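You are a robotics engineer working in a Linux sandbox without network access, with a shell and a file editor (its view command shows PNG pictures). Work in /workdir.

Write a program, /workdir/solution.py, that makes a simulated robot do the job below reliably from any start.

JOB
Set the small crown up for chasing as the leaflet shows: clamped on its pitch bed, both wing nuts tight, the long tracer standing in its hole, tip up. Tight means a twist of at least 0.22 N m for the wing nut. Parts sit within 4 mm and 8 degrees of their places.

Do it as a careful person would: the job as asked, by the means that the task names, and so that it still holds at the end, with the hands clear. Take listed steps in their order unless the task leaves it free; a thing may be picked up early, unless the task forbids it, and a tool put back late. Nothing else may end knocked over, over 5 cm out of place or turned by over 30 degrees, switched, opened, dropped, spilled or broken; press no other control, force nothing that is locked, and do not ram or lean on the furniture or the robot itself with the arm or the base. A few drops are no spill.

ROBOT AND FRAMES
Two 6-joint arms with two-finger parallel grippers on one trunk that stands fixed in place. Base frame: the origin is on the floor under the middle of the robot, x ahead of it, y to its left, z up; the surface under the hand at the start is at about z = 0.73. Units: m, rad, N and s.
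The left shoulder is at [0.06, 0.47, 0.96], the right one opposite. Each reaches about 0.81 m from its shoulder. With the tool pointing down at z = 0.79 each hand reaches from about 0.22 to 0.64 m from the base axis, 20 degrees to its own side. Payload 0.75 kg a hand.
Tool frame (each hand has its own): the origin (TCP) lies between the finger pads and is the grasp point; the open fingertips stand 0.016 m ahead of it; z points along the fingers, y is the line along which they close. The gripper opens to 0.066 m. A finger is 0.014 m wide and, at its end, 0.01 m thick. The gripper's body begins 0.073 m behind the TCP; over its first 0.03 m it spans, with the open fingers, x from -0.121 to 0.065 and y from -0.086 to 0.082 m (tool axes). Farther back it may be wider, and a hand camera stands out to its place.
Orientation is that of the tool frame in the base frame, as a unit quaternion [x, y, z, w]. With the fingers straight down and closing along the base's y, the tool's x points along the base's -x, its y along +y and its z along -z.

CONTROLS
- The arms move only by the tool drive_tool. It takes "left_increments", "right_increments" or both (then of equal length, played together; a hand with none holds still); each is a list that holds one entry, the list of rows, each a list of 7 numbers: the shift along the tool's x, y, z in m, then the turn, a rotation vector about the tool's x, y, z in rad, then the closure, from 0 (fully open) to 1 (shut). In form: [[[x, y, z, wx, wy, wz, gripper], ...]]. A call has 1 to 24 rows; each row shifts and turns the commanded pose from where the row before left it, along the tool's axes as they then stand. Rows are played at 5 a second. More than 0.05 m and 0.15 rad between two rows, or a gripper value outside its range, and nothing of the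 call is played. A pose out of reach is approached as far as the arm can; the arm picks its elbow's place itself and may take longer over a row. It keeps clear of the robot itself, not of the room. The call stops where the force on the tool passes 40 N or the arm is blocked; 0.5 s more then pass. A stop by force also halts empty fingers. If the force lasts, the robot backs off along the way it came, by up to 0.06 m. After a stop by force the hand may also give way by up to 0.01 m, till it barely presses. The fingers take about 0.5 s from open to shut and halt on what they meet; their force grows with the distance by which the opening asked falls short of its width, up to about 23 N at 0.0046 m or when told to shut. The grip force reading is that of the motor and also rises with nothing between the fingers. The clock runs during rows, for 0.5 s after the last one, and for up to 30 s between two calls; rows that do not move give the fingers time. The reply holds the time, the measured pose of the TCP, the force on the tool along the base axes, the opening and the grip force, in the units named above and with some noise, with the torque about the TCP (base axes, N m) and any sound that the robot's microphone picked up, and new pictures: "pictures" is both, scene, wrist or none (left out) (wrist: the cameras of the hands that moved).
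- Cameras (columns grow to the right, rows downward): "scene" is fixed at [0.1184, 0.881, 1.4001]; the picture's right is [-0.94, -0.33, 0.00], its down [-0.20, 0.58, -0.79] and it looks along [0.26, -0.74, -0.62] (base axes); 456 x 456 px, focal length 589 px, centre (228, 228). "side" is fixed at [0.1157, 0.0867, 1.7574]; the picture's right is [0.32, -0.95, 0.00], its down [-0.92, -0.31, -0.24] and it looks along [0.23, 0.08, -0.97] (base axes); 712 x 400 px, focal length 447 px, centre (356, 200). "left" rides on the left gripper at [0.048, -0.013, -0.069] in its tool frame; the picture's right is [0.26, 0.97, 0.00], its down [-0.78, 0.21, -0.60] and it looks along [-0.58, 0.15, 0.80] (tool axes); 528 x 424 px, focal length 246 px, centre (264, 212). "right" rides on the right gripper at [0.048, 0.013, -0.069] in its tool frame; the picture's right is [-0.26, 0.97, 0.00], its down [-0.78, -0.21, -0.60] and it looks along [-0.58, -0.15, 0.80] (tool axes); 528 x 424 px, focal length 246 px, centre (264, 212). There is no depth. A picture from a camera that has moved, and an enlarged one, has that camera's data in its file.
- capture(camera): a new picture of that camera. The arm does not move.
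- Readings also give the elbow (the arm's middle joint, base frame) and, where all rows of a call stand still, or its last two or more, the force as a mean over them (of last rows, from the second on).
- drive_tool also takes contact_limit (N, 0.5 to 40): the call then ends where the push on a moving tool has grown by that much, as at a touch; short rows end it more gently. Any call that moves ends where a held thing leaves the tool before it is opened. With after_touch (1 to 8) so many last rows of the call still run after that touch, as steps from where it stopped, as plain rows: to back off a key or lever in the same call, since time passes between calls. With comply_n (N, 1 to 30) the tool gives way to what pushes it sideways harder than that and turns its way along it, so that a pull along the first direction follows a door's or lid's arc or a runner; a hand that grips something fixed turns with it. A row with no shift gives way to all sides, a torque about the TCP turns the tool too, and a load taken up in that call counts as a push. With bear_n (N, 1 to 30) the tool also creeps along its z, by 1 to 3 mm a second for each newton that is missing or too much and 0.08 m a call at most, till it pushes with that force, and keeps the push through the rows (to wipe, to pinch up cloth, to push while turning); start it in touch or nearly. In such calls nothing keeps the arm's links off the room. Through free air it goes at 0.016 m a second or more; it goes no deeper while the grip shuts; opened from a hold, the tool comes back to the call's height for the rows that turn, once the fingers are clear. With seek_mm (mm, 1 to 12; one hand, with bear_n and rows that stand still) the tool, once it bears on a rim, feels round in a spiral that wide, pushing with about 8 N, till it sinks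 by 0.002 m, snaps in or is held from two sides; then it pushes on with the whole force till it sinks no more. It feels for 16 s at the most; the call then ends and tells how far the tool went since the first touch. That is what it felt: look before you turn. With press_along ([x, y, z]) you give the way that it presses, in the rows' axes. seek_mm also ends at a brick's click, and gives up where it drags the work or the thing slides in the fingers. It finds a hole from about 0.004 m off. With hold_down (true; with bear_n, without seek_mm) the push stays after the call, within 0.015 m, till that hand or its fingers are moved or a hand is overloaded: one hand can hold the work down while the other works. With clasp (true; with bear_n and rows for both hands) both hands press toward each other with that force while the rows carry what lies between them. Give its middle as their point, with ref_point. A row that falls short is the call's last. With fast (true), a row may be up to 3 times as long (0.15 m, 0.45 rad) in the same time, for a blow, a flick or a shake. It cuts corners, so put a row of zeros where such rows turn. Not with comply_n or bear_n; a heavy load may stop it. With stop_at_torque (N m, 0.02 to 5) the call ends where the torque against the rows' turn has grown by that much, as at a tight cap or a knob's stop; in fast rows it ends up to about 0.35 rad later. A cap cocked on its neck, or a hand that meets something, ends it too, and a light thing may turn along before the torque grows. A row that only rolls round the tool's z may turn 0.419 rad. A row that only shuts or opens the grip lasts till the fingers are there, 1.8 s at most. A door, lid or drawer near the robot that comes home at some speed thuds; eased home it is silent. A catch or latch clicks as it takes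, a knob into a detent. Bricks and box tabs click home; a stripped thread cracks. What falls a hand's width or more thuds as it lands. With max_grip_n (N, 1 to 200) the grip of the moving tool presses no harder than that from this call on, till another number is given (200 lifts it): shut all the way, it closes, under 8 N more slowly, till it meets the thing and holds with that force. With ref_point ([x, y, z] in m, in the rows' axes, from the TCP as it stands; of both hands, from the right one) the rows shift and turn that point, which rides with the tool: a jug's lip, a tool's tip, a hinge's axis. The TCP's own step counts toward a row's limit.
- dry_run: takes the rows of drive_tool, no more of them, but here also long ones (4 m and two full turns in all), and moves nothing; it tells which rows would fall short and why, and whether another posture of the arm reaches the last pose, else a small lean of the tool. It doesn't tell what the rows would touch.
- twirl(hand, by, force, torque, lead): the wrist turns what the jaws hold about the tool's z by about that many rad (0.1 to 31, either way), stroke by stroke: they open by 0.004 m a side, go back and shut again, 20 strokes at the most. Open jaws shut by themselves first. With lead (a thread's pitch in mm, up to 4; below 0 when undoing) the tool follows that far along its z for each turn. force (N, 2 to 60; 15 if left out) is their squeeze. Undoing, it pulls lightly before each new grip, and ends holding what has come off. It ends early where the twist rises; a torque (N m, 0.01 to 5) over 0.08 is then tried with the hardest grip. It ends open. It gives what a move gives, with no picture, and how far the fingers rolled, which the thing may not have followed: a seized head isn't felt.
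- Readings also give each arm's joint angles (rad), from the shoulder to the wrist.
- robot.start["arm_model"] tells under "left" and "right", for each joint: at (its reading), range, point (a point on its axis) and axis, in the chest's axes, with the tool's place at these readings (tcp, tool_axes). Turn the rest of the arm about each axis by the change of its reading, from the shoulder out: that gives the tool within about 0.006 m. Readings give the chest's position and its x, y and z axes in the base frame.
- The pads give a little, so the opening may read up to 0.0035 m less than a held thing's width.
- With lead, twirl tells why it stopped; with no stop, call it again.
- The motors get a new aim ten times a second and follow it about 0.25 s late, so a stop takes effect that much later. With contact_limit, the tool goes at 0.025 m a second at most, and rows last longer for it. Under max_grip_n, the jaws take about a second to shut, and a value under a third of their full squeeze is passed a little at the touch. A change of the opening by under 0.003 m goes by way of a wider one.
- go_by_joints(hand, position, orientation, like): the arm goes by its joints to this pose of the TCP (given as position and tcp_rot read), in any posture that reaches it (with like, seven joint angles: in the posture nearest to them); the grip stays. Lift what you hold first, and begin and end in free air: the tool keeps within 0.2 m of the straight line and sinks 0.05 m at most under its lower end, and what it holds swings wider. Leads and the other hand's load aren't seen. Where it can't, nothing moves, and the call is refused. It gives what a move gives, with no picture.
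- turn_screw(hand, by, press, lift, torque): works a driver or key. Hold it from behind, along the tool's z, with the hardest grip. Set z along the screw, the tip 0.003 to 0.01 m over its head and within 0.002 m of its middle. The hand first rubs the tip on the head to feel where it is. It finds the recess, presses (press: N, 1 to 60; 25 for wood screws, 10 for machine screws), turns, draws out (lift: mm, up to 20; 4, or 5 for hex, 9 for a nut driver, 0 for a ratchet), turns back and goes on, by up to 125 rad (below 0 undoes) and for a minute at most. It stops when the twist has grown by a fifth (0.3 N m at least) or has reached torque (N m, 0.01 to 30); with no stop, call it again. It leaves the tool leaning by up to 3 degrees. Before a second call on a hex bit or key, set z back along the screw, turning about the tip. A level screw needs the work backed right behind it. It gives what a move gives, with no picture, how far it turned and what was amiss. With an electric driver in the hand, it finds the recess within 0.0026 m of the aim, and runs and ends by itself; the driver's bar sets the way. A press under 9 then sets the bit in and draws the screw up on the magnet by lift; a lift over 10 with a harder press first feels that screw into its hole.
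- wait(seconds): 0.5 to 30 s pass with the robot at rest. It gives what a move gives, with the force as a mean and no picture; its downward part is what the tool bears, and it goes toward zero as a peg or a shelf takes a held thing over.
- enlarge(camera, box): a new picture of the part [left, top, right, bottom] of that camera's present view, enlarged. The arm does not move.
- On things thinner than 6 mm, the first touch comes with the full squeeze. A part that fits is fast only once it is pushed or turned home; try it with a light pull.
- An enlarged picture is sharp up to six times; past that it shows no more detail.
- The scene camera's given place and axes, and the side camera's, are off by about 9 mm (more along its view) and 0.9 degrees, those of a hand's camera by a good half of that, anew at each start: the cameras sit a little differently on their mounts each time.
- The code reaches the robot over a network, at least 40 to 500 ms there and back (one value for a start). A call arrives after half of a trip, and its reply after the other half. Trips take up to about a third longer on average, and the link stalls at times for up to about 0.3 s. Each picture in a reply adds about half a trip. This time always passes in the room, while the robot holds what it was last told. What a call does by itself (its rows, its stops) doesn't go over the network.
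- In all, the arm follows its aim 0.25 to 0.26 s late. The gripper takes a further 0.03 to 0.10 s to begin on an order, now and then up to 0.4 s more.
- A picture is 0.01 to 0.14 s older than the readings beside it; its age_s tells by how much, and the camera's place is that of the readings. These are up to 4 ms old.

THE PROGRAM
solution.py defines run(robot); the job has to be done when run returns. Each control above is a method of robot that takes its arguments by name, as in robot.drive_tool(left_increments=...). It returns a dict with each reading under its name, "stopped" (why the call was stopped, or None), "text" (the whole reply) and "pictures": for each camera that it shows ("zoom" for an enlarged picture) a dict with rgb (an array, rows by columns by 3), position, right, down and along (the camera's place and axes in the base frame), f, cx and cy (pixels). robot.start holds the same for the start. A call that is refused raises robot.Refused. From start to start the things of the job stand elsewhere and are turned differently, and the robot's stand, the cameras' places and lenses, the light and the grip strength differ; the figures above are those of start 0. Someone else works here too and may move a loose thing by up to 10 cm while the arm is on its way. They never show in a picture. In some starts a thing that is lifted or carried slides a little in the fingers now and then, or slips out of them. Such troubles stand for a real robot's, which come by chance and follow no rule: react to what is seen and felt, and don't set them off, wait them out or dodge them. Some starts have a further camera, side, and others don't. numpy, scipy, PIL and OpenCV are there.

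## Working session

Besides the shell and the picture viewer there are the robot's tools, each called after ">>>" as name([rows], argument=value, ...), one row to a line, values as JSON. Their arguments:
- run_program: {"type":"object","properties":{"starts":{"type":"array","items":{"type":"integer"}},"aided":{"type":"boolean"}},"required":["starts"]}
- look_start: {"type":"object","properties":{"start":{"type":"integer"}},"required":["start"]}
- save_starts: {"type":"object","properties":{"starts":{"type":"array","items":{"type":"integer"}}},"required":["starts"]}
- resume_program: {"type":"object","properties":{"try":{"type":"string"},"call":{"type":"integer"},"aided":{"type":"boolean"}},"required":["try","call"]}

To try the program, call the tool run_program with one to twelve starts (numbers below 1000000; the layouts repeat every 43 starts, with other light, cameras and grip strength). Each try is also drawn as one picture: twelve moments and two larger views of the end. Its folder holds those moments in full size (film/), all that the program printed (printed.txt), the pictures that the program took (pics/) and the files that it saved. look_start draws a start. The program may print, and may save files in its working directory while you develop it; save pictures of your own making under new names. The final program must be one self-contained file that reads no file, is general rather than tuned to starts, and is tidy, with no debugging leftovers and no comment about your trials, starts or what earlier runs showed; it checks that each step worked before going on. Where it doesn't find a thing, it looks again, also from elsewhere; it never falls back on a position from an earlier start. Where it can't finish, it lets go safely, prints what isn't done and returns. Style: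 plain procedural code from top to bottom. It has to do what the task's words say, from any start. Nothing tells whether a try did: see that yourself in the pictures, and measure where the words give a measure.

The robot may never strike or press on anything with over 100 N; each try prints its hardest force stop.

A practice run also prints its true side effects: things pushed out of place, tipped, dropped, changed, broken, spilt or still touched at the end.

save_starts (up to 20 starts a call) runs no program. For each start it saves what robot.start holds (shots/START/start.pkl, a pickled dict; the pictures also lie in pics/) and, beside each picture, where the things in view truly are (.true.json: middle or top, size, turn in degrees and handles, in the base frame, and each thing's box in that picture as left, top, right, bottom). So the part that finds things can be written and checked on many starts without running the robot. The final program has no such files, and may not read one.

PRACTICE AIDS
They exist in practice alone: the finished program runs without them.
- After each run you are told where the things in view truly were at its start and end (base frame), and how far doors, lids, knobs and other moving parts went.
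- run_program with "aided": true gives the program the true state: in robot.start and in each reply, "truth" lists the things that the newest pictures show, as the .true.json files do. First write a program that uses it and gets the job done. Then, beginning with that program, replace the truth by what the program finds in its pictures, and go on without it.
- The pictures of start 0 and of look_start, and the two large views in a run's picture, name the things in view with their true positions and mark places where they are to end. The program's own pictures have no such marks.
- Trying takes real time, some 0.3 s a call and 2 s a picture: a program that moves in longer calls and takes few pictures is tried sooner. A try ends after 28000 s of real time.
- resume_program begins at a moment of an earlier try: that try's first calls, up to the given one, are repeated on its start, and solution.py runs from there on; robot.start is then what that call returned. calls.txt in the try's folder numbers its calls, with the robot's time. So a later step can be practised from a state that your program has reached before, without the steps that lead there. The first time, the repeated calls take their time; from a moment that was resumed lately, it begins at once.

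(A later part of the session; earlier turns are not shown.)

```bash
cd /workdir; cat src/h_parts.py src/i_find.py
```

```text
# ---------------------------------------------------------------- the loose parts: how they rest, are held and end

PINCH = np.array([0, 0, 10]) * MM
ALONG_X = spin(2, 90 * DEG) @ DOWN
LYING = spin(1, 90 * DEG)
TIPPED = spin(0, 99 * DEG)
# Let go on the rim of its hub like this, a nut falls upright.
ON_RIM = shift(z=0.0032) @ spin(0, 20 * DEG)
ON_EDGE = spin(0, 90 * DEG)
# Let go at this slant, a bar that stood on its edge falls on its pad.
SLANT = shift(z=0.011) @ spin(0, 38 * DEG)


def pinches(point, way, width, lean, cost=0.0, slack=20, deep=16, step=10, flips=(0, 180), swings=(0,), squares=False,
            rough=False):
    """Grasps at a point of a part (mm), the open fingertips reaching no more than `deep` below it.

    `way` turns the upright tool into the part's frame. From there it leans in the fingers' plane by up to `lean`
    degrees and swings across it. 'approach' is the tool's pose on the lying part and 'tool' that on the held one; they
    differ where flat sides square the part in the fingers. A rough grasp leaves in doubt how the part sits in them,
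    and only serves to bring it to a better place.
    """
    gap, grasps = min(width + slack, 66), []
    tips = np.array(oblong((-7, 7), (-gap / 2 - 10, gap / 2 + 10), 6))
    for angle, swing, flip in itertools.product(range(-lean, lean + 1, step), swings, flips):
        turn = spin(1, angle * DEG) @ spin(0, swing * DEG)
        frame = shift(*np.array(point) * MM) @ way @ shift(z=min(deep - apply(turn, tips)[:, 2].max(), 0) * MM) @ turn
        grip = spin(2, flip * DEG) @ shift(*-PINCH)
        grasps.append(dict(approach=frame @ grip, tool=frame @ spin(0, -swing * squares * DEG) @ grip,
                           width=width * MM, gap=gap * MM, cost=cost, rough=rough))
    return grasps


def turns(pose, count):
    return [pose @ spin(2, 2 * np.pi * k / count) for k in range(count)]


BED_GRASPS = [*pinches((0, 0, 22), ALONG_X, 55.6, 50),
              *pinches((0, -8, 22), ALONG_X, 55.6, 20, 0.3),
              *pinches((0, 0, 17), ALONG_X, 55.6, 40, 3, step=20, swings=(-10, 10), squares=True)]
CROWN_GRASPS = [*pinches((0, 0, 14), LYING, 57.5, 40),
                *pinches((0, 0, 14), LYING, 57.5, 40, 2, step=20, swings=(-15, 15))]
BAR_GRASPS = [*pinches((-34, 0, 6.5), DOWN, 24, 50, deep=7.5, flips=[0]),
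              *pinches((34, 0, 6.5), DOWN, 24, 50, deep=7.5, flips=[180]),
              *pinches((0, 0, 6.5), DOWN, 24, 40, 1.5, deep=7.5),
              *(grasp for x in (-60, 60) for grasp in pinches((x, 0, 6.5), DOWN, 24, 40, 2.5, 14, 7.5, 20)),
              *(grasp for x in (-45, 0, 45)
                for grasp in pinches((x, 0, 6.5), DOWN, 24, 30, 3, 11, 8, 15, swings=(-11, 11), squares=True)),
              *(dict(grasp, tool=SLANT @ grasp['tool']) for x in range(-60, 61, 30)
                for grasp in pinches((x, 10, 5), inv(ON_EDGE) @ DOWN, 13, 10, 1, 13, 6, rough=True))]
NUT_GRASPS = [*pinches((0, 0, 17), ALONG_X, 40.8, 50, 0, 16),
              *pinches((0, 0, 8.5), DOWN, 17.5, 50, 0.5, 16, 7),
              *(grasp for yaw in (-22, 22)
                for grasp in pinches((0, 0, 8.5), spin(2, yaw * DEG) @ DOWN, 17.5, 45, 1.2, 20, 7, 15)),
              *(grasp for yaw in (-45, 45)
                for grasp in pinches((0, 0, 8.5), spin(2, yaw * DEG) @ DOWN, 17.5, 45, 1.5, 28, 7, 15, rough=True)),
              *(grasp for x in (-15.5, 15.5) for grasp in pinches((x, 0, 17), DOWN, 3.8, 45, 2.5, 12, 15, 15,
                                                                  swings=(-35, -18, 18, 35), squares=True, rough=True)),
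              *pinches((0, 0, 17), inv(TIPPED) @ ALONG_X, 40.8, 55, 0.8, 12, 5.2, rough=True),
              *(grasp for yaw in range(-60, 61, 30) for grasp in
                pinches((0, 0, 9), inv(TIPPED) @ spin(2, yaw * DEG) @ DOWN, 20, 45, 3, 28, 7, 15, rough=True))]
TRACER_GRASPS = [grasp for way in (LYING, spin(2, -90 * DEG) @ LYING) for grasp in (
    *pinches((0, 0, -2), way, 9.8, 55, deep=3.6, step=5),
    *pinches((0, 0, -30), way, 9.8, 40, 2, 14, 3.6, 20),
    *pinches((0, 0, 18), way, 9.8, 40, 2, 14, 3.6, 20),
    *pinches((0, 0, -2), way, 9.8, 40, 3, 10, 3.6, 20, swings=(-12, 12), squares=True))]

# rests: how a part lies on a flat top; perches: how on its stands; footprint: the half sizes of what it stands on;
# sure: the score from which a fit counts as the part; mouth: how far over its place it meets what it is set into;
# foot: its point that goes in first; play: how far over its place it may be let go; marks: the points that have to be
# within the leeway of their places; wobble: by how many degrees it may turn in the fingers, about the tool's axes.
KINDS = {
    'bed': dict(shape=BED, colour='pitch', grasps=BED_GRASPS, rests=[np.eye(4)], perches=[], footprint=(0.028, 0.055),
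                sure=0.5, zoom=4, mouth=0.008, foot=(0, 0, 0), play=0.007, wobble=(0.01, 6, 0.01),
                marks=oblong((-0.028, 0.028), (-0.055, 0.055), 0), leeway=0.0038),
    'crown': dict(shape=CROWN, colour='silver', grasps=CROWN_GRASPS, rests=[shift(z=0.0265) @ spin(1, 80 * DEG)],
                  perches=[shift(z=0.035) @ LYING], footprint=(0.05, 0.05), sure=0.45, zoom=1, mouth=0.012,
                  foot=(0, 0, 0), play=0.005, wobble=(2, 6, 2), marks=[(0, 0, -0.025), (0, 0, 0.025)], leeway=0.0035),
    'bar': dict(shape=BAR, colour='wood', grasps=BAR_GRASPS, rests=[shift(z=0.003), shift(z=0.012) @ ON_EDGE],
                perches=[shift(z=0.012)], footprint=(0.03, 0.012), sure=0.55, zoom=4, mouth=0.021, foot=(0, 0, 0),
                play=0.005, wobble=(2, 6, 2), marks=[(-0.068, 0, 0), (0.068, 0, 0)], leeway=0.003),
    'nut': dict(shape=NUT, colour='brass', grasps=NUT_GRASPS, rests=[np.eye(4), shift(z=0.0092) @ TIPPED], perches=[],
                footprint=(0.012, 0.012), sure=0.48, zoom=4, mouth=0.002, foot=(0, 0, 0), play=0.002, wobble=(5, 6, 6),
                marks=[(0, 0, 0)], leeway=0.0026),
    'tracer': dict(shape=TRACER, colour='steel', grasps=TRACER_GRASPS, rests=turns(shift(z=0.0049) @ LYING, 4)[:2],
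                   perches=[shift(z=0.019) @ LYING], footprint=(0.047, 0.005), sure=0.48, zoom=4, mouth=0.021,
                   foot=(0, 0, -0.047), play=0.008, wobble=(2, 6, 2), marks=[(0, 0, -0.02)], leeway=0.004),
}


def inner_points(shape, low, high):
    """About 300 points spread through the shape."""
    points = np.random.default_rng(0).uniform(low, high, (4000, 3))
    depths = [(points @ part['faces'][:, :3].T + part['faces'][:, 3]).max(1) for part in shape
              if part['faces'] is not None]
    return points[np.min(depths, 0) < -0.0008][:300]


def new_thing(name, kind):
    shape = KINDS[kind]['shape']
    corners = np.vstack([part['corners'] for part in shape])
    low, high = corners.min(0), corners.max(0)
    THINGS[name] = dict(KINDS[kind], name=name, kind=kind, pose=None, last=None, taken=None, seated=False,
                        middle=(low + high) / 2, size=norm(high - low) / 2, inner=inner_points(shape, low, high))
    return THINGS[name]


# ---------------------------------------------------------------- finding the loose parts

BENCH = np.array([[-0.15, -0.52], [0.27, 0.385]])


def spread_of(axes, shifts, turns):
    """The covariance of a nudge with these doubts (mm, degrees) along the axes of a pose."""
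    frame = np.kron(np.eye(2), axes[:3, :3])
    return frame @ np.diag(np.r_[np.array(shifts) * MM, np.array(turns) * DEG] ** 2) @ frame.T


def corners_of(thing, pose):
    return apply(pose, np.vstack([part['corners'] for part in thing['shape']]))


def middle_of(thing, pose):
    return apply(pose, thing['middle'])


def paint(size, outlines):
    """The mask of the convex hulls of these sets of pixels."""
    mask = np.zeros(size, np.uint8)
    for pixels in outlines:
        cv2.fillConvexPoly(mask, cv2.convexHull(np.round(np.clip(pixels, -1e5, 1e5) * 8).astype(np.int32)), 1, shift=3)
    return mask


def solids_at(shape, pose):
    return [apply(pose, part['corners']) for part in shape if part['faces'] is not None]


def colour_map(view, colour):
    """For each pixel: 1 where it has the colour, -1 where it has not, and 0 where the fingers are."""
    if colour not in view:
        size = view['rgb'].shape[:2]
        fingers = [project(view, corners) for shape, pose in view['hiding'][:2] for corners in solids_at(shape, pose)]
        free = 1 - cv2.dilate(paint(size, fingers), np.ones((5, 5)))
        view[colour] = ((2 * likeness(view, colour, np.mgrid[:size[1], :size[0]].T) - 1) * free).astype(np.float32)
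    return view[colour]


def stencil(outlines, rim_width):
    """Weights that sum a colour map over these outlines (px round their middle) less a rim round them."""
    half = int(max(np.abs(pixels).max() for pixels in outlines)) + rim_width + 2
    inside = paint((2 * half + 1,) * 2, [pixels + half for pixels in outlines])
    around = cv2.dilate(inside, cv2.getStructuringElement(cv2.MORPH_ELLIPSE, (2 * rim_width + 1,) * 2)) - inside
    return np.float32(0.62 * inside / inside.sum() - 0.38 * around / around.sum())


def cast(view, points, height):
    """Where the camera's rays through the points meet the level plane at this height."""
    eye = view['camera'][:3, 3]
    return eye + (points - eye) * (height - eye[2]) / (points[..., 2:] - eye[2])


def colour_plan(view, colour, plane):
    """The colour map as it falls on a level grid; 0 where that is out of view or seen at too flat an angle."""
    pixels = project(view, plane).astype(np.float32)
    alike = cv2.remap(colour_map(view, colour), pixels[..., 0], pixels[..., 1], cv2.INTER_LINEAR)
    return alike * (unit(view['camera'][:3, 3] - plane)[..., 2] > 0.5)


def spot(view, thing, spacing=0.003):
    """The places where the view shows the part's colour in about its outline, each with its vote, best first."""
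    plane = grid((-0.22, 0.33), (-0.58, 0.45), middle_of(thing, thing['rests'][0])[2], spacing)
    alike = colour_plan(view, thing['colour'], plane)
    if thing['kind'] == 'nut':
        # A glint may leave no more than a ring of a nut's colour.
        alike = cv2.morphologyEx(np.where(alike == 0, -1, alike), cv2.MORPH_CLOSE, np.ones((5, 5)))
    for other in THINGS.values():
        if other is not thing and other['pose'] is not None and other['kind'] == thing['kind']:
            alike[norm(plane - cast(view, middle_of(other, other['pose']), plane[0, 0, 2])) < 0.024] = -1
    votes = np.full(alike.shape, -1.0)
    for rest in thing['rests']:
        for pose in turns(np.eye(4), 24):
            outlines = [(corners - middle_of(thing, pose @ rest))[:, 1::-1] / spacing
                        for corners in solids_at(thing['shape'], pose @ rest)]
            votes = np.maximum(votes, cv2.filter2D(alike, -1, stencil(outlines, 3), borderType=cv2.BORDER_CONSTANT))
    on_bench = apply(inv(PLACES['bench']), plane)[..., :2]
    votes[((on_bench < BENCH[0]) | (on_bench > BENCH[1])).any(-1)] = -1
    places = []
    while votes.max() > 0.15 and len(places) < 4:
        places.append((votes.max(), plane.reshape(-1, 3)[votes.argmax()]))
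        votes[norm(plane - places[-1][1]) < max(thing['size'], 0.035)] = -1
    return places


def ground(points):
    """The height of the table, the board, the base or a stand under each point."""
    heights = np.full(len(points), TABLE_Z * MM)
    on_bench = apply(inv(PLACES['bench']), points)
    for part, local in [(BASE[0], points)] + [(part, on_bench) for part in (ROOM[0], *STANDS)]:
        low, high = part['corners'].min(0), part['corners'].max(0)
        under = ((local > low) & (local < high))[:, :2].all(1)
        heights[under] = np.maximum(heights[under], high[2])
    return heights


def proposals(view, thing, place, reach=0.022):
    """The ways in which the part may lie near this place that best fill its colour in the view."""
    spacing, half = thing['size'] / 40, 1.6 * thing['size'] + reach + 0.008
    plane = place + grid((-half, half), (-half, half), 0, spacing)
    alike, near = colour_plan(view, thing['colour'], plane), norm(plane - place) < reach
    levels = np.unique(ground(plane[::4, ::4].reshape(-1, 3)))
    ways = [(level, shift(z=level) @ rest) for level in levels for rest in thing['rests']]
    ways += [(None, perch) for perch in thing['perches'] if ((levels > 0.005) & (levels < 0.025)).any()]
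    found = []
    for level, rest in ways:
        middle = middle_of(thing, rest)
        for turn in turns(np.eye(4), 36):
            pose = shift(*cast(view, place, middle[2])) @ turn @ shift(*-middle) @ rest
            outlines = [(cast(view, corners, place[2]) - place)[:, 1::-1] / spacing
                        for corners in solids_at(thing['shape'], pose)]
            votes = cv2.filter2D(alike, -1, stencil(outlines, int(0.005 / spacing) + 1))[near]
            pose = shift(*cast(view, plane[near][votes.argmax()], middle[2])) @ turn @ shift(*-middle) @ rest
            under = ground(apply(pose, thing['inner']))
            if level is None or ((under > level).mean() < 0.1 and (under == level).mean() > 0.3):
                found.append((votes.max(), pose))
    return [pose for _, pose in sorted(found, key=lambda pair: -pair[0])[:16]]


def colour_share(view, thing, pose):
    """How much of what the view shows of the part in this pose has the part's colour."""
    points = apply(pose, thing['inner'])
    points = points[in_sight(view, points)]
    return likeness(view, thing['colour'], project(view, points)[None]).mean() if len(points) > 10 else 0.0


def match(view, thing, poses, spread, reaches):
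    """Fits the part from each of these poses; returns how well it agrees with the view and its pose, best first.

    Colour counts only for a part that lies loose: on the clamp or in the fingers, metal mirrors what is near.
    """
    seen, found = past(view, thing), []
    loose = not thing['seated'] and all(arm['held'] is not thing for arm in ARMS.values())
    for pose in poses:
        pose, shares, _ = fit(seen, thing['shape'], pose, spread, reaches)
        found.append((np.mean(shares) * (min(1, 0.2 + 2 * colour_share(seen, thing, pose)) if loose else 1), pose))
    return sorted(found, key=lambda pair: -pair[0])


def shade(view, pose, points):
    """The log brightness at these points of a part (mm), and which of them are in sight."""
    points = apply(pose, np.array(points) * MM)
    return log_colour(sample(view['rgb'], project(view, points)[None]))[0, :, 2], in_sight(view, points)


def hollow_sign(view, pose):
    """How much more the shading varies where the bed's hollow should be wide than at the same place turned round."""
    varies = []
    for way in (1, -1):
        rows = [shade(view, pose, [(x, way * y, 29.7) for x in range(-22, 23, 2)]) for y in range(14, 43, 2)]
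        shades, seen = np.array(rows).swapaxes(0, 1)
        flat = np.median(shade(view, pose, [(x, way * 49, 29.7) for x in range(-22, 23, 2)])[0])
        outer = np.abs(np.arange(-22, 23, 2)) > 16
        telling = (outer | (np.arange(14, 43, 2)[:, None] > 36)) & (seen > 0)
        varies.append(np.abs(shades - flat)[telling].mean() if telling.sum() > 30 else np.nan)
    return np.nan_to_num(np.log(varies[0] / varies[1]))


def tip_sign(view, pose):
    """How much more the tracer lightens where its tip should begin than at the same place turned round."""
    near = apply(inv(pose), view['camera'][:3, 3])
    face = 4.5 * np.sign(near[:2]) * (np.abs(near[:2]) == np.abs(near[:2]).max())
    steps = []
    for way in (1, -1):
        shades, seen = shade(view, pose, [(*face * (1 - (z > 26) * 0.25), way * z) for z in (19, 21, 23, 29, 31, 33)])
        steps.append(abs(shades[3:].mean() - shades[:3].mean()) if seen.all() else 0.0)
    return 4 * (steps[0] - steps[1])


def pad_sign(view, pose):
    """For a bar on its edge: how much redder it is where its pad should be than on its other side."""
    if pose[2, 2] > 0.7:
        return 1.0
    rows = np.array([[(x, 8.5, z) for x in range(-20, 21, 4)] for z in (-2, 13.7)]) * MM
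    redness = np.median(log_colour(sample(view['rgb'], project(view, apply(pose, rows))))[..., 0], 1)
    return 4 * (redness[0] - redness[1])


SIGNS = {'bed': (hollow_sign, spin(2, np.pi)), 'tracer': (tip_sign, spin(0, np.pi)),
         'bar': (pad_sign, shift(z=0.0117) @ spin(1, np.pi))}
# The ways in which a part can be turned that only a close look tells apart.
TWINS = {'tracer': [flip @ roll for flip in (np.eye(4), spin(0, np.pi)) for roll in (np.eye(4), spin(2, 90 * DEG))]}
LEVEL = spread_of(np.eye(4), (6, 6, 1), (0.8, 0.8, 8))
LEANING = spread_of(np.eye(4), (6, 6, 5), (7, 7, 8))


def settled(view, thing, pose):
    """The pose moved away from the camera till the part lies on something."""
    points, parts = apply(pose, shape_skin(thing['shape'])), obstacles(thing)
    ray = unit(middle_of(thing, pose) - view['camera'][:3, 3])
    by = next((by for by in np.arange(0, 0.015, 0.001) if clearance(points + by * ray, parts) < 0.001), 0)
    return shift(*by * ray) @ pose


def refit(hand, view, thing, fits, twins=(np.eye(4),)):
    """Refines the best rough fits on an enlarged view: as the part is supposed to lie, or leaning if it clearly does.

    A nut on its side rocks onto either wing; its pose is given with the wings level, as it is to be gripped.
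    """
    near = close_up(hand, view, corners_of(thing, fits[0][1]), thing['zoom'])
    level = match(near, thing, [pose @ twin for _, pose in fits[:6] for twin in twins], LEVEL, (12, 6, 4, 3))
    leaning = level[:3]
    for reaches in ((12, 8, 6), (8, 4, 3)):
        leaning = match(near, thing, [pose for _, pose in leaning], LEANING, reaches)
    margin = 0.05 if thing['kind'] == 'bar' or level[0][0] < 0.55 else 0.15
    score, pose = leaning[0] if leaning[0][0] > level[0][0] + margin else level[0]
    if thing['kind'] == 'nut' and abs(pose[2, 2]) < 0.5:
        pose = pose @ spin(2, -np.arctan2(pose[2, 0], pose[2, 1]))
    return near, score, pose if thing['seated'] else settled(near, thing, pose)


def study(hand, view, thing, place):
    """The part's pose, if the view shows the whole of it near this place and tells its way round; else None."""
    fits = match(view, thing, proposals(view, thing, place), LEVEL, (8, 4, 3))
    if not fits or fits[0][0] < 0.6 * thing['sure']:
        return None
    near, score, pose = refit(hand, view, thing, fits, TWINS.get(thing['kind'], [np.eye(4)]))
    if score < thing['sure'] or in_sight(view, apply(pose, thing['inner'])).mean() < 0.85:
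        return None
    if thing['kind'] not in SIGNS:
        return pose
    sign, turned_round = SIGNS[thing['kind']]
    sign = sign(past(near, thing), pose)
    return None if abs(sign) < 0.45 else pose if sign > 0 else pose @ turned_round


def confirm(hand, thing, others=()):
    """Fits the part where it is supposed to be, or in one of the other poses; forgets its pose if it is not there."""
    view = snap(hand)
    starts = [shift(x, y) @ thing['pose'] for x, y in ((0, 0), (0.006, 0), (-0.006, 0), (0, 0.006), (0, -0.006))]
    _, score, pose = refit(hand, view, thing, match(view, thing, [*starts, *others], LEVEL, (12, 6, 4, 3)))
    if score > 0.85 * thing['sure']:
        thing['pose'] = pose
    else:
        forget(thing)
    return thing['pose'] is not None


def forget(thing):
    thing.update(last=middle_of(thing, thing['pose']), pose=None, seated=False)


def free_hand(place):
    """The nearer of the hands that hold nothing, opened, with the other one out of the way."""
    hand = min(HANDS, key=lambda hand: norm(ARMS[hand]['foot'][:2, 3] - place[:2]) + (ARMS[hand]['held'] is not None))
    park(OTHER[hand])
    ARMS[hand]['grip'] = 0.0
    return hand


def examine(thing, place):
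    """Looks for the part near this place from close by, from up to three sides; tells whether it was found."""
    hand = free_hand(place)
    for turn in (0, 90, -90):
        view = look(hand, place, 0.21, roll=heading(hand, place) + turn * DEG if turn else None)
        if view is not None:
            spots = [spotted for _, spotted in spot(view, thing) if norm((spotted - place)[:2]) < 0.13]
            if not spots:
                return False
            place = spots[0]
            thing['pose'] = study(hand, view, thing, place)
            if thing['pose'] is not None:
                return True
    return False


def overview(x, y, turn):
    hand = free_hand(np.array([x, y]))
    view = look(hand, (x, y, 0), 0.33, roll=heading(hand, (x, y)) + turn * DEG, above=0.08)
    if view is not None:
        sight_base(hand, view)
    return view


SWEEPS = ([(0.12, 0.25, 50), (0, 0.25, -50), (0, -0.25, 50), (0.12, -0.25, -50)],
          [(0.16, 0.05, -40), (-0.05, 0.1, 100), (0, 0.3, 130),
           (-0.05, -0.1, -100), (0.05, -0.4, 0), (0.16, -0.05, 40)],
          [(0.1, 0.15, -120), (-0.05, 0.2, 0), (0, 0, 0), (-0.05, -0.2, 0), (0.15, -0.35, 110), (0.1, -0.15, 120)])


def find(things):
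    """Looks for these parts, first where they were last and then all over the bench; tells whether all were found."""
    for thing in things:
        if thing['pose'] is None and thing['last'] is not None:
            examine(thing, thing['last'])
    for sweep in SWEEPS:
        missing = [thing for thing in things if thing['pose'] is None]
        views = [overview(*target) for target in sweep if missing]
        for thing in missing:
            spots = [pair for view in views if view is not None for pair in spot(view, thing)]
            tried = []
            for _, place in sorted(spots, key=lambda pair: -pair[0]):
                if thing['pose'] is None and len(tried) < 3 and all(norm(place - other) > 0.05 for other in tried):
                    tried.append(place)
                    examine(thing, place)
    return all(thing['pose'] is not None for thing in things)


def look_round(place):
    """Finds anew the loose parts that lay near this place, as one of them may have been moved."""
    near = [thing for thing in THINGS.values() if thing['pose'] is not None and not thing['seated']
            and norm((middle_of(thing, thing['pose']) - place)[:2]) < thing['size'] + 0.15]
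    for thing in near:
        forget(thing)
        find([thing])


def check_clamp(hand):
    """Looks whether the clamp has been moved, and lets the work frame go with it; tells whether it had been."""
    park(OTHER[hand])
    view = look(hand, (0, 0.015, 0.04), 0.33, above=0.05)
    if view is None:
        return False
    starts = [start for start in (np.eye(4), spot_base([view], np.eye(4))) if start is not None]
    spread = spread_of(np.eye(4), (10, 10, 0.01), (0.01, 0.01, 4))
    fits = [fit(past(view, BASE), BASE, start, spread, (16, 12, 6, 4, 3)) for start in starts]
    base, (share, _), _ = max(fits, key=lambda found: found[1])
    if share < 0.5 or norm(between(np.eye(4), base) * (1, 1, 1, 0, 0, 0.1)) < 0.002:
        return False
    back = inv(base)
    PLACES['bench'] = back @ PLACES['bench']
    for name, arm in ARMS.items():
        arm['foot'] = back @ arm['foot']
        arm['sightings'] = [(shot, back @ seen, weight) for shot, seen, weight in arm['sightings']]
        learn_errors(name)
    for thing in THINGS.values():
        for key in ('pose', 'taken'):
            if thing[key] is not None and not thing['seated']:
                thing[key] = back @ thing[key]
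    return True
```

```bash
cd /workdir; cat src/j_plan.py src/k_handle.py
```

```text
# ---------------------------------------------------------------- planning grasps and places in between

HOVER, MOVE_COST, BASE_TOP = 0.045, 3.0, 0.0316


def open_gap(grasp, letting_go=False):
    return min(grasp['width'] + 0.006, 0.066) if letting_go else grasp['gap']


def reach_costs(hand, tools):
    """How awkward these tool poses, and the hovers over them, are for the arm; infinite where it cannot take them."""
    lean = np.arccos(np.clip(-tools[..., 2, 2], -1, 1))
    costs = np.where(lean < 62 * DEG, (lean / 0.7) ** 2, np.inf)
    for height in (0, HOVER):
        reached = costs < np.inf
        angles = angles_for(hand, shift(z=height) @ tools[reached])
        margin = np.minimum(angles - LOWEST, HIGHEST - angles)
        strain = (np.clip(1 - margin / (0.2, 0.2, 0.35, 0.2, 0.3, 0.3), 0, None) ** 2).sum(-1)
        costs[reached] += np.where((margin > 0.03).all(-1), 0.6 * strain, np.inf)
    return costs


def room_cost(pose, gap, parts):
    """How cramped the open hand is in this pose and on its way there; infinite where it would touch something."""
    points = hand_skin(gap)
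    tips = points[:, 2] > 0.005
    points = apply(pose, points)
    below = min(clearance(points[tips] + (0, 0, rise), parts) - (rise > 0) * 0.002 for rise in (0, 0.006, 0.02))
    around = min(clearance(points[~tips] + (0, 0, rise), parts) for rise in (0, 0.015, 0.03))
    if below < 0.0003 or around < 0.003:
        return np.inf
    return max(1 - below / 0.003, 0) ** 2 + 2 * max(1 - around / 0.012, 0) ** 2


def resting_places(thing, pose):
    """Poses in which the part, from this one, could be put down on the board or the base, clear of everything else."""
    spots = [(x, y, 0) for x in np.arange(-0.12, 0.19, 0.03) for y in np.arange(-0.33, 0.34, 0.03)]
    spots += [(x, y, BASE_TOP) for x in (-0.06, -0.03, 0, 0.03, 0.06) for y in (-0.055, -0.07, -0.085, -0.1)
              if np.hypot(x, y + 0.085) > 0.025 or thing['kind'] != 'nut']
    corners = np.array(oblong(*((-half, half) for half in thing['footprint']), 0))
    points = shape_skin(thing['shape'])
    parts = obstacles(thing)
    around = {z: [part for part in parts if part[2][2] > z + 0.002] for z in (0, BASE_TOP)}
    rests = [rest for k, rest in enumerate(thing['rests']) if k == 0 or rest[2, :3] @ pose[2, :3] > 0.7]
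    if len(rests) > 1:
        rests = {'nut': [ON_RIM, rests[1]], 'bar': rests[:1]}.get(thing['kind'], rests)
    places = []
    for spot in spots:
        low, high = ((-0.077, -0.115), (0.077, -0.037)) if spot[2] else ((-0.135, -0.355), (0.205, 0.355))
        for place in turns(shift(*spot), 12):
            under = apply(place, corners)[:, :2]
            if (under > low).all() and (under < high).all():
                place = place if spot[2] else PLACES['bench'] @ place
                places += [place @ rest for rest in rests
                           if clearance(apply(place @ rest, points), around[spot[2]], 0.013) > 0.012]
    return places


def cheapest_way(costs, goals):
    """The cheapest chain of (pose, hand and grasp, next pose) from pose 0 to one of the poses 1 to `goals`."""
    to_go = np.full(len(costs), np.inf)
    to_go[1:goals + 1] = 0
    stages = []
    for _ in range(3 if len(costs) > goals + 1 else 1):
        setting = costs + to_go[:, None]
        setting[0] = np.inf
        target = setting.argmin(0)
        taking = costs + setting.min(0) + MOVE_COST
        stages.append((taking.argmin(1), target))
        to_go = taking.min(1)
        to_go[1:goals + 1] = 0
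    way, at = [], 0
    for grasp, target in reversed(stages):
        if at == 0 or at > goals:
            way.append((at, grasp[at], target[grasp[at]]))
            at = way[-1][2]
    return to_go[0], way


def floor_costs(thing, places):
    """How cramped each grasp is, in each of these resting places, by the top that the part rests on alone."""
    costs, points = {}, shape_skin(thing['shape'])
    for pose in places:
        if tuple(pose[2].round(4)) not in costs:
            top = shift(z=BASE_TOP * (apply(pose, points)[:, 2].min() > 0.02))
            floor = placed_parts([block((-900, 900), (-900, 900), (-90, 0))], top)
            costs[tuple(pose[2].round(4))] = [room_cost(pose @ grasp['tool'], grasp['gap'], floor)
                                              for grasp in thing['grasps']]
    return [costs[tuple(pose[2].round(4))] for pose in places]


def way_out(thing):
    """The level shift, in a straight line past everything else, that best takes the part into the open; or None."""
    points = shape_skin(thing['shape'])
    points = apply(thing['pose'], points[np.argsort(points[:, np.ptp(points, axis=0).argmax()])])
    around = [part for part in obstacles(thing) if part[2][2] > points[:, 2].min() + 0.005]

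    def rooms(way):
        return np.array([clearance(piece + way, around) for piece in np.array_split(points, 6)])

    now = rooms(0)
    best = (now.mean(), None)
    for turn in turns(np.eye(4), 72):
        for way in np.arange(0.01, 0.16, 0.01)[:, None] * turn[:3, 0]:
            room, (x, y, _) = rooms(way), apply(inv(PLACES['bench']), middle_of(thing, thing['pose']) + way)
            if room.min() < min(now.min() - 0.002, 0.005) or not (-0.125 < x < 0.195 and abs(y) < 0.355):
                break
            if room.mean() - 0.04 * norm(way) > best[0]:
                best = (room.mean() - 0.04 * norm(way), way)
    return best[1]


def plan(thing, goals, hands=HANDS, shunned=()):
    """The hand, the grasp and the pose for the part's next move toward one of the goals, and whether that is a goal.

    Shunned are the hands and grasps that have failed, in the goal or else in taking the part up.
    """
    grasps, parts, best = thing['grasps'], obstacles(thing), None
    for staged in (False, True):
        places = resting_places(thing, thing['pose']) if staged else []
        places = [place for place in places if norm(between(place, thing['pose']) * (9, 9, 9, 1, 1, 1)) > 0.15]
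        poses = np.array([thing['pose'], *goals, *places])
        tools = poses[:, None] @ np.array([grasp['tool'] for grasp in grasps])
        tools[0] = [thing['pose'] @ grasp['approach'] for grasp in grasps]
        rooms = np.array([[0.0] * len(grasps)] * (1 + len(goals)) + floor_costs(thing, places))
        costs = np.stack([reach_costs(hand, tools) + rooms + [grasp['cost'] / 2 for grasp in grasps]
                          for hand in HANDS], 1)
        at_goal = costs[1:len(goals) + 1]
        at_goal *= 2
        at_goal[:, [hand not in hands for hand in HANDS]] = np.inf
        at_goal[..., [grasp['rough'] for grasp in grasps]] = np.inf
        for in_goal, hand, grasp in shunned:
            (at_goal if in_goal else costs[:1])[:, HANDS.index(hand), grasp] += 1.5
        known = set()
        for _ in range(1500):
            cost, way = cheapest_way(costs.reshape(len(poses), -1), len(goals))
            new = {(pose, k % len(grasps)) for start, k, end in way for pose in (start, end)} - known
            if not new or cost == np.inf:
                break
            known |= new
            for pose, k in new:
                room = room_cost(tools[pose, k], open_gap(grasps[k], 0 < pose <= len(goals)), parts)
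                costs[pose, :, k] += max(room - rooms[pose, k], 0)
        if cost < np.inf and not new:
            _, k, end = way[0]
            best = dict(hand=HANDS[k // len(grasps)], grasp=k % len(grasps), start=poses[0], pose=poses[end],
                        last=end <= len(goals), cost=cost)
            if cost < 2 * MOVE_COST + 0.3:
                break
    return best


# ---------------------------------------------------------------- picking up and putting down

EMPTY, FINGERTIPS = 0.0012, np.array([0, 0, 0.016])


def rise(hand, by=HOVER):
    slide(hand, shift(z=by) @ tool(hand), 0.008, rest=1)


def held_pose(hand):
    return tool(hand) @ ARMS[hand]['held']['in_hand']


def still_held(hand):
    """Tells whether the fingers still hold their part; notes if it has to be looked for, or has turned in them."""
    thing, gap = ARMS[hand]['held'], NOW[hand + '_finger_gap']
    if thing is not None and gap < EMPTY:
        thing['last'] = middle_of(thing, held_pose(hand)) * (1, 1, 0) + (0, 0, 0.015)
        ARMS[hand]['held'] = None
    elif thing is not None and abs(gap - thing['grasp']['width']) > 0.007:
        thing['grasp'] = dict(thing['grasp'], width=gap, rough=True)
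    return ARMS[hand]['held'] is not None


def check_held(hand, view=None):
    """Finds anew how the held part sits in the fingers; tells whether that could be seen."""
    if not still_held(hand) or ARMS[hand]['held']['grasp']['rough']:
        return False
    view = view or snap(hand)
    thing, pinch = ARMS[hand]['held'], view['tool'] @ shift(*PINCH)
    spread = spread_of(view['tool'], (3, 1, 3), thing['wobble'])
    near = close_up(hand, view, corners_of(thing, view['tool'] @ thing['in_hand']), min(thing['zoom'], 2))
    score, pose = 0.0, None
    for margin, shifts, swings in ((0, [0], [0]), (0.15, (-0.005, 0, 0.005), range(-36, 37, 12))):
        if score < thing['sure']:
            starts = [pinch @ shift(x, 0, z) @ spin(1, swing * DEG) @ shift(*-PINCH) @ thing['in_hand']
                      for x in shifts for z in shifts for swing in swings]
            fits = match(view, thing, starts, spread, (16, 8, 4, 3))
            best = match(near, thing, [start for _, start in fits[:3]], spread, (12, 6, 4, 3))[0]
            score, pose = best if best[0] >= score + margin else (score, pose)
    if score > 0.7 * thing['sure']:
        thing['in_hand'] = inv(view['tool']) @ pose
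    return score > 0.7 * thing['sure']


def approach(hand, thing, on_part, gap):
    """Takes the open hand over this pose on the part; tells whether it got there and sees the part still in place."""
    park(OTHER[hand])
    ARMS[hand]['grip'] = grip_for(gap)
    return travel(hand, shift(z=HOVER) @ thing['pose'] @ on_part) and confirm(hand, thing)


def take(hand, thing, grasp):
    """Picks the part up; tells whether it is in the hand."""
    if not approach(hand, thing, grasp['approach'], grasp['gap']):
        return False
    goal = thing['pose'] @ grasp['approach']
    if not has_room(hand, goal, grasp['gap'], thing):
        return False
    slide(hand, shift(z=0.021) @ goal, 0.008, rest=1)
    if lower(hand, goal, PINCH) > 0.0035:
        rise(hand)
        look_round(goal[:3, 3])
        return False
    set_grip(hand, 1.0)
    gap = NOW[hand + '_finger_gap']
    if gap < EMPTY or not (grasp['rough'] or -0.005 < gap - grasp['width'] < 0.004):
        set_grip(hand, grip_for(grasp['gap']))
        rise(hand)
        forget(thing)
        return False
    off = to_pose(to_six(inv(tool(hand)) @ goal) * (1, 0, 1, 0, 1, 0))
    thing.update(in_hand=off @ inv(grasp['tool']), grasp=grasp, taken=thing['pose'], pose=None, seated=False)
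    ARMS[hand]['held'] = thing
    rise(hand)
    return still_held(hand)


def has_room(hand, pose, gap, but=None):
    """Whether the arm reaches this pose of the tool, and the hover over it, without pressing on anything."""
    return (in_range(angles_for(hand, np.array([pose, shift(z=HOVER) @ pose]))).all()
            and clearance(apply(pose, hand_skin(gap)), obstacles(but)) > -0.002)


def drag(thing):
    """Draws a part that no grasp reaches into the open, the shut fingers bearing on its top; tells whether it tried."""
    way, parts, choices = way_out(thing), obstacles(thing), []
    if way is None:
        return False
    top = shift(*middle_of(thing, thing['pose'])[:2], corners_of(thing, thing['pose'])[:, 2].max())
    for hand, lean, turn in itertools.product(HANDS, (0, 12, 24, 36), turns(DOWN, 12)):
        pose = top @ spin(2, heading(hand, top[:3, 3])) @ spin(1, -lean * DEG) @ turn @ shift(*-FINGERTIPS)
        path = np.array([shift(*way * share) @ pose for share in (0, 0.5, 1)])
        cost = reach_costs(hand, path).max()
        if cost < np.inf:
            choices.append((cost + max(room_cost(at, 0, parts) for at in path), hand, pose))
    cost, hand, pose = min(choices, key=lambda choice: choice[0], default=(np.inf, None, None))
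    if cost == np.inf:
        return False
    on_part = inv(thing['pose']) @ pose
    if not approach(hand, thing, on_part, 0.05):
        return True
    pose = thing['pose'] @ on_part
    ARMS[hand]['grip'] = 1.0
    slide(hand, shift(z=0.015) @ pose, 0.008, rest=1)
    if 0.003 < lower(hand, shift(z=-0.015) @ pose, FINGERTIPS) < 0.02:
        aim, way = ARMS[hand]['aim'], (read_tool(hand) @ inv(tool(hand)))[:3, :3] @ way
        shares = np.linspace(0, 1.15, int(norm(way) / 0.004))
        play(hand, [shift(*way * share) @ aim for share in (0, 0, *shares)], bear_n=5)
        ARMS[hand].update(aim=read_tool(hand), adrift=True)
    rise(hand)
    forget(thing)
    return True


def let_go(hand):
    """Opens the fingers as far as there is room, and lifts the hand off."""
    thing, gap = ARMS[hand]['held'], ARMS[hand]['held']['grasp']['gap']
    if clearance(apply(tool(hand), hand_skin(gap)), obstacles()) < 0:
        gap = open_gap(thing['grasp'], True)
    thing['pose'], ARMS[hand]['held'] = held_pose(hand), None
    set_grip(hand, grip_for(gap))
    if thing['grasp']['rough']:
        slide(hand, tool(hand) @ shift(z=-0.02), 0.008)
    rise(hand)


def carry_over(hand, poses):
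    """Carries the held part over the first of the poses that suits the way it sits in the fingers; returns that."""
    thing, gap = ARMS[hand]['held'], NOW[hand + '_finger_gap']
    for attempt in range(4):
        if not still_held(hand) or thing['grasp']['rough']:
            return None
        pose = next((pose for pose in poses if has_room(hand, pose @ inv(thing['in_hand']), gap)), None)
        if pose is None:
            return None
        if travel(hand, shift(z=HOVER) @ pose @ inv(thing['in_hand'])):
            before, view = thing['in_hand'], snap(hand)
            sighted = sight_base(hand, view)
            if not check_held(hand, view):
                return None
            change = between(before, thing['in_hand'])
            if attempt == 0 and not sighted:
                check_clamp(hand)
            elif norm(change[:3]) < 0.004 and norm(change[3:]) < 5 * DEG:
                return pose
    return None


def sink(hand, pose, mouth=0.0):
    """Lowers the held part from over a pose, letting it be guided below the mouth; returns how far above it stays."""
    thing = ARMS[hand]['held']
    goal = pose @ inv(thing['in_hand'])
    slide(hand, shift(z=max(mouth + 0.016, 0.021)) @ goal, 0.008, rest=1)
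    return lower(hand, shift(z=-0.001) @ goal, apply(thing['in_hand'], thing['foot']), mouth - 0.004,
                 np.clip(mouth - 0.0025, 0.0025, 0.0065) if mouth else np.inf) - 0.001


def put_down(hand, pose=None):
    """Lays the held part down: in this pose if it can, else where it came from or in the nearest free place."""
    thing = ARMS[hand]['held']
    places = sorted(resting_places(thing, thing['taken']), key=lambda place: norm(between(thing['taken'], place)))
    places = [thing['taken'], *places] if pose is None else [pose, thing['taken'], *places]
    for _ in range(4):
        gap, grip = NOW[hand + '_finger_gap'], inv(thing['in_hand'])
        pose = next((pose for pose in places if has_room(hand, shift(z=0.003) @ pose @ grip, gap)), thing['taken'])
        arrived = travel(hand, shift(z=HOVER) @ pose @ grip)
        check_held(hand)
        if arrived and still_held(hand) and sink(hand, pose) < 0.008 or not still_held(hand):
            break
        rise(hand, 0.02)
        places = [place for place in places if norm(place[:3, 3] - pose[:3, 3]) > 0.05]
    else:
        sink(hand, shift(z=-0.1) @ held_pose(hand))
    if still_held(hand):
        let_go(hand)
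        thing['pose'] = pose
        if thing['grasp']['rough']:
            forget(thing)


def is_at(thing, pose, goal, play=0.003):
    """Whether the part in this pose sits in the goal, or no more than `play` straight over it."""
    off = apply(pose, thing['marks']) - apply(goal, thing['marks'])
    return norm(off[:, :2]).max() < thing['leeway'] and -0.004 < off[:, 2].min() and off[:, 2].max() < play


def is_seated(hand, thing, goals):
    """Looks from where the hand is whether the part sits in the first of the goals, or in another one."""
    thing.update(pose=goals[0], seated=True)
    thing['seated'] = confirm(hand, thing, goals[1:]) and any(is_at(thing, thing['pose'], goal) for goal in goals)
    return thing['seated']


def insert(hand, goals):
    """Sets the held part into the first goal that suits, and lets go; tells whether it is seen to sit there."""
    thing = ARMS[hand]['held']
    for x, y in ((0, 0), (0, 0), (1, 0), (-1, 0), (0, 1), (0, -1)):
        pose = carry_over(hand, goals)
        if pose is None:
            break
        left = sink(hand, shift(x * 0.0012, y * 0.0012) @ pose, thing['mouth'])
        check_held(hand)
        if still_held(hand) and not thing['grasp']['rough'] and is_at(thing, held_pose(hand), pose, thing['play']):
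            let_go(hand)
            return is_seated(hand, thing, [pose, *goals])
        rise(hand, HOVER - left)
    if still_held(hand) or norm(thing['last'] - middle_of(thing, goals[0]) * (1, 1, 0)) > 0.035:
        return False
    set_grip(hand, 0.0)
    return is_seated(hand, thing, goals)


def seat(thing, goals, hands=HANDS):
    """Brings the part into one of its goals by as many moves as it takes; returns the hand that did it, or None."""
    shunned, missed = [], None
    for _ in range(14):
        if not find([thing]):
            return None
        if missed and norm(between(missed['start'], thing['pose'])[:3]) < 0.005:
            shunned.append((False, missed['hand'], missed['grasp']))
        move, missed = plan(thing, goals, hands, shunned), None
        if move is None:
            look_round(middle_of(thing, thing['pose']))
            if thing['pose'] is None or not (plan(thing, goals, hands, shunned) or drag(thing)):
                return None
            continue
        hand = move['hand']
        if not take(hand, thing, thing['grasps'][move['grasp']]):
            missed = move
        elif not (check_held(hand) and move['last']):
            if still_held(hand):
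                put_down(hand, None if move['last'] else move['pose'])
            missed = move
        elif insert(hand, sorted(goals, key=lambda goal: norm(between(goal, move['pose'])))):
            return hand
        else:
            if not check_clamp(hand) and still_held(hand):
                shunned.append((True, hand, move['grasp']))
            if still_held(hand):
                put_down(hand)
    return None
```

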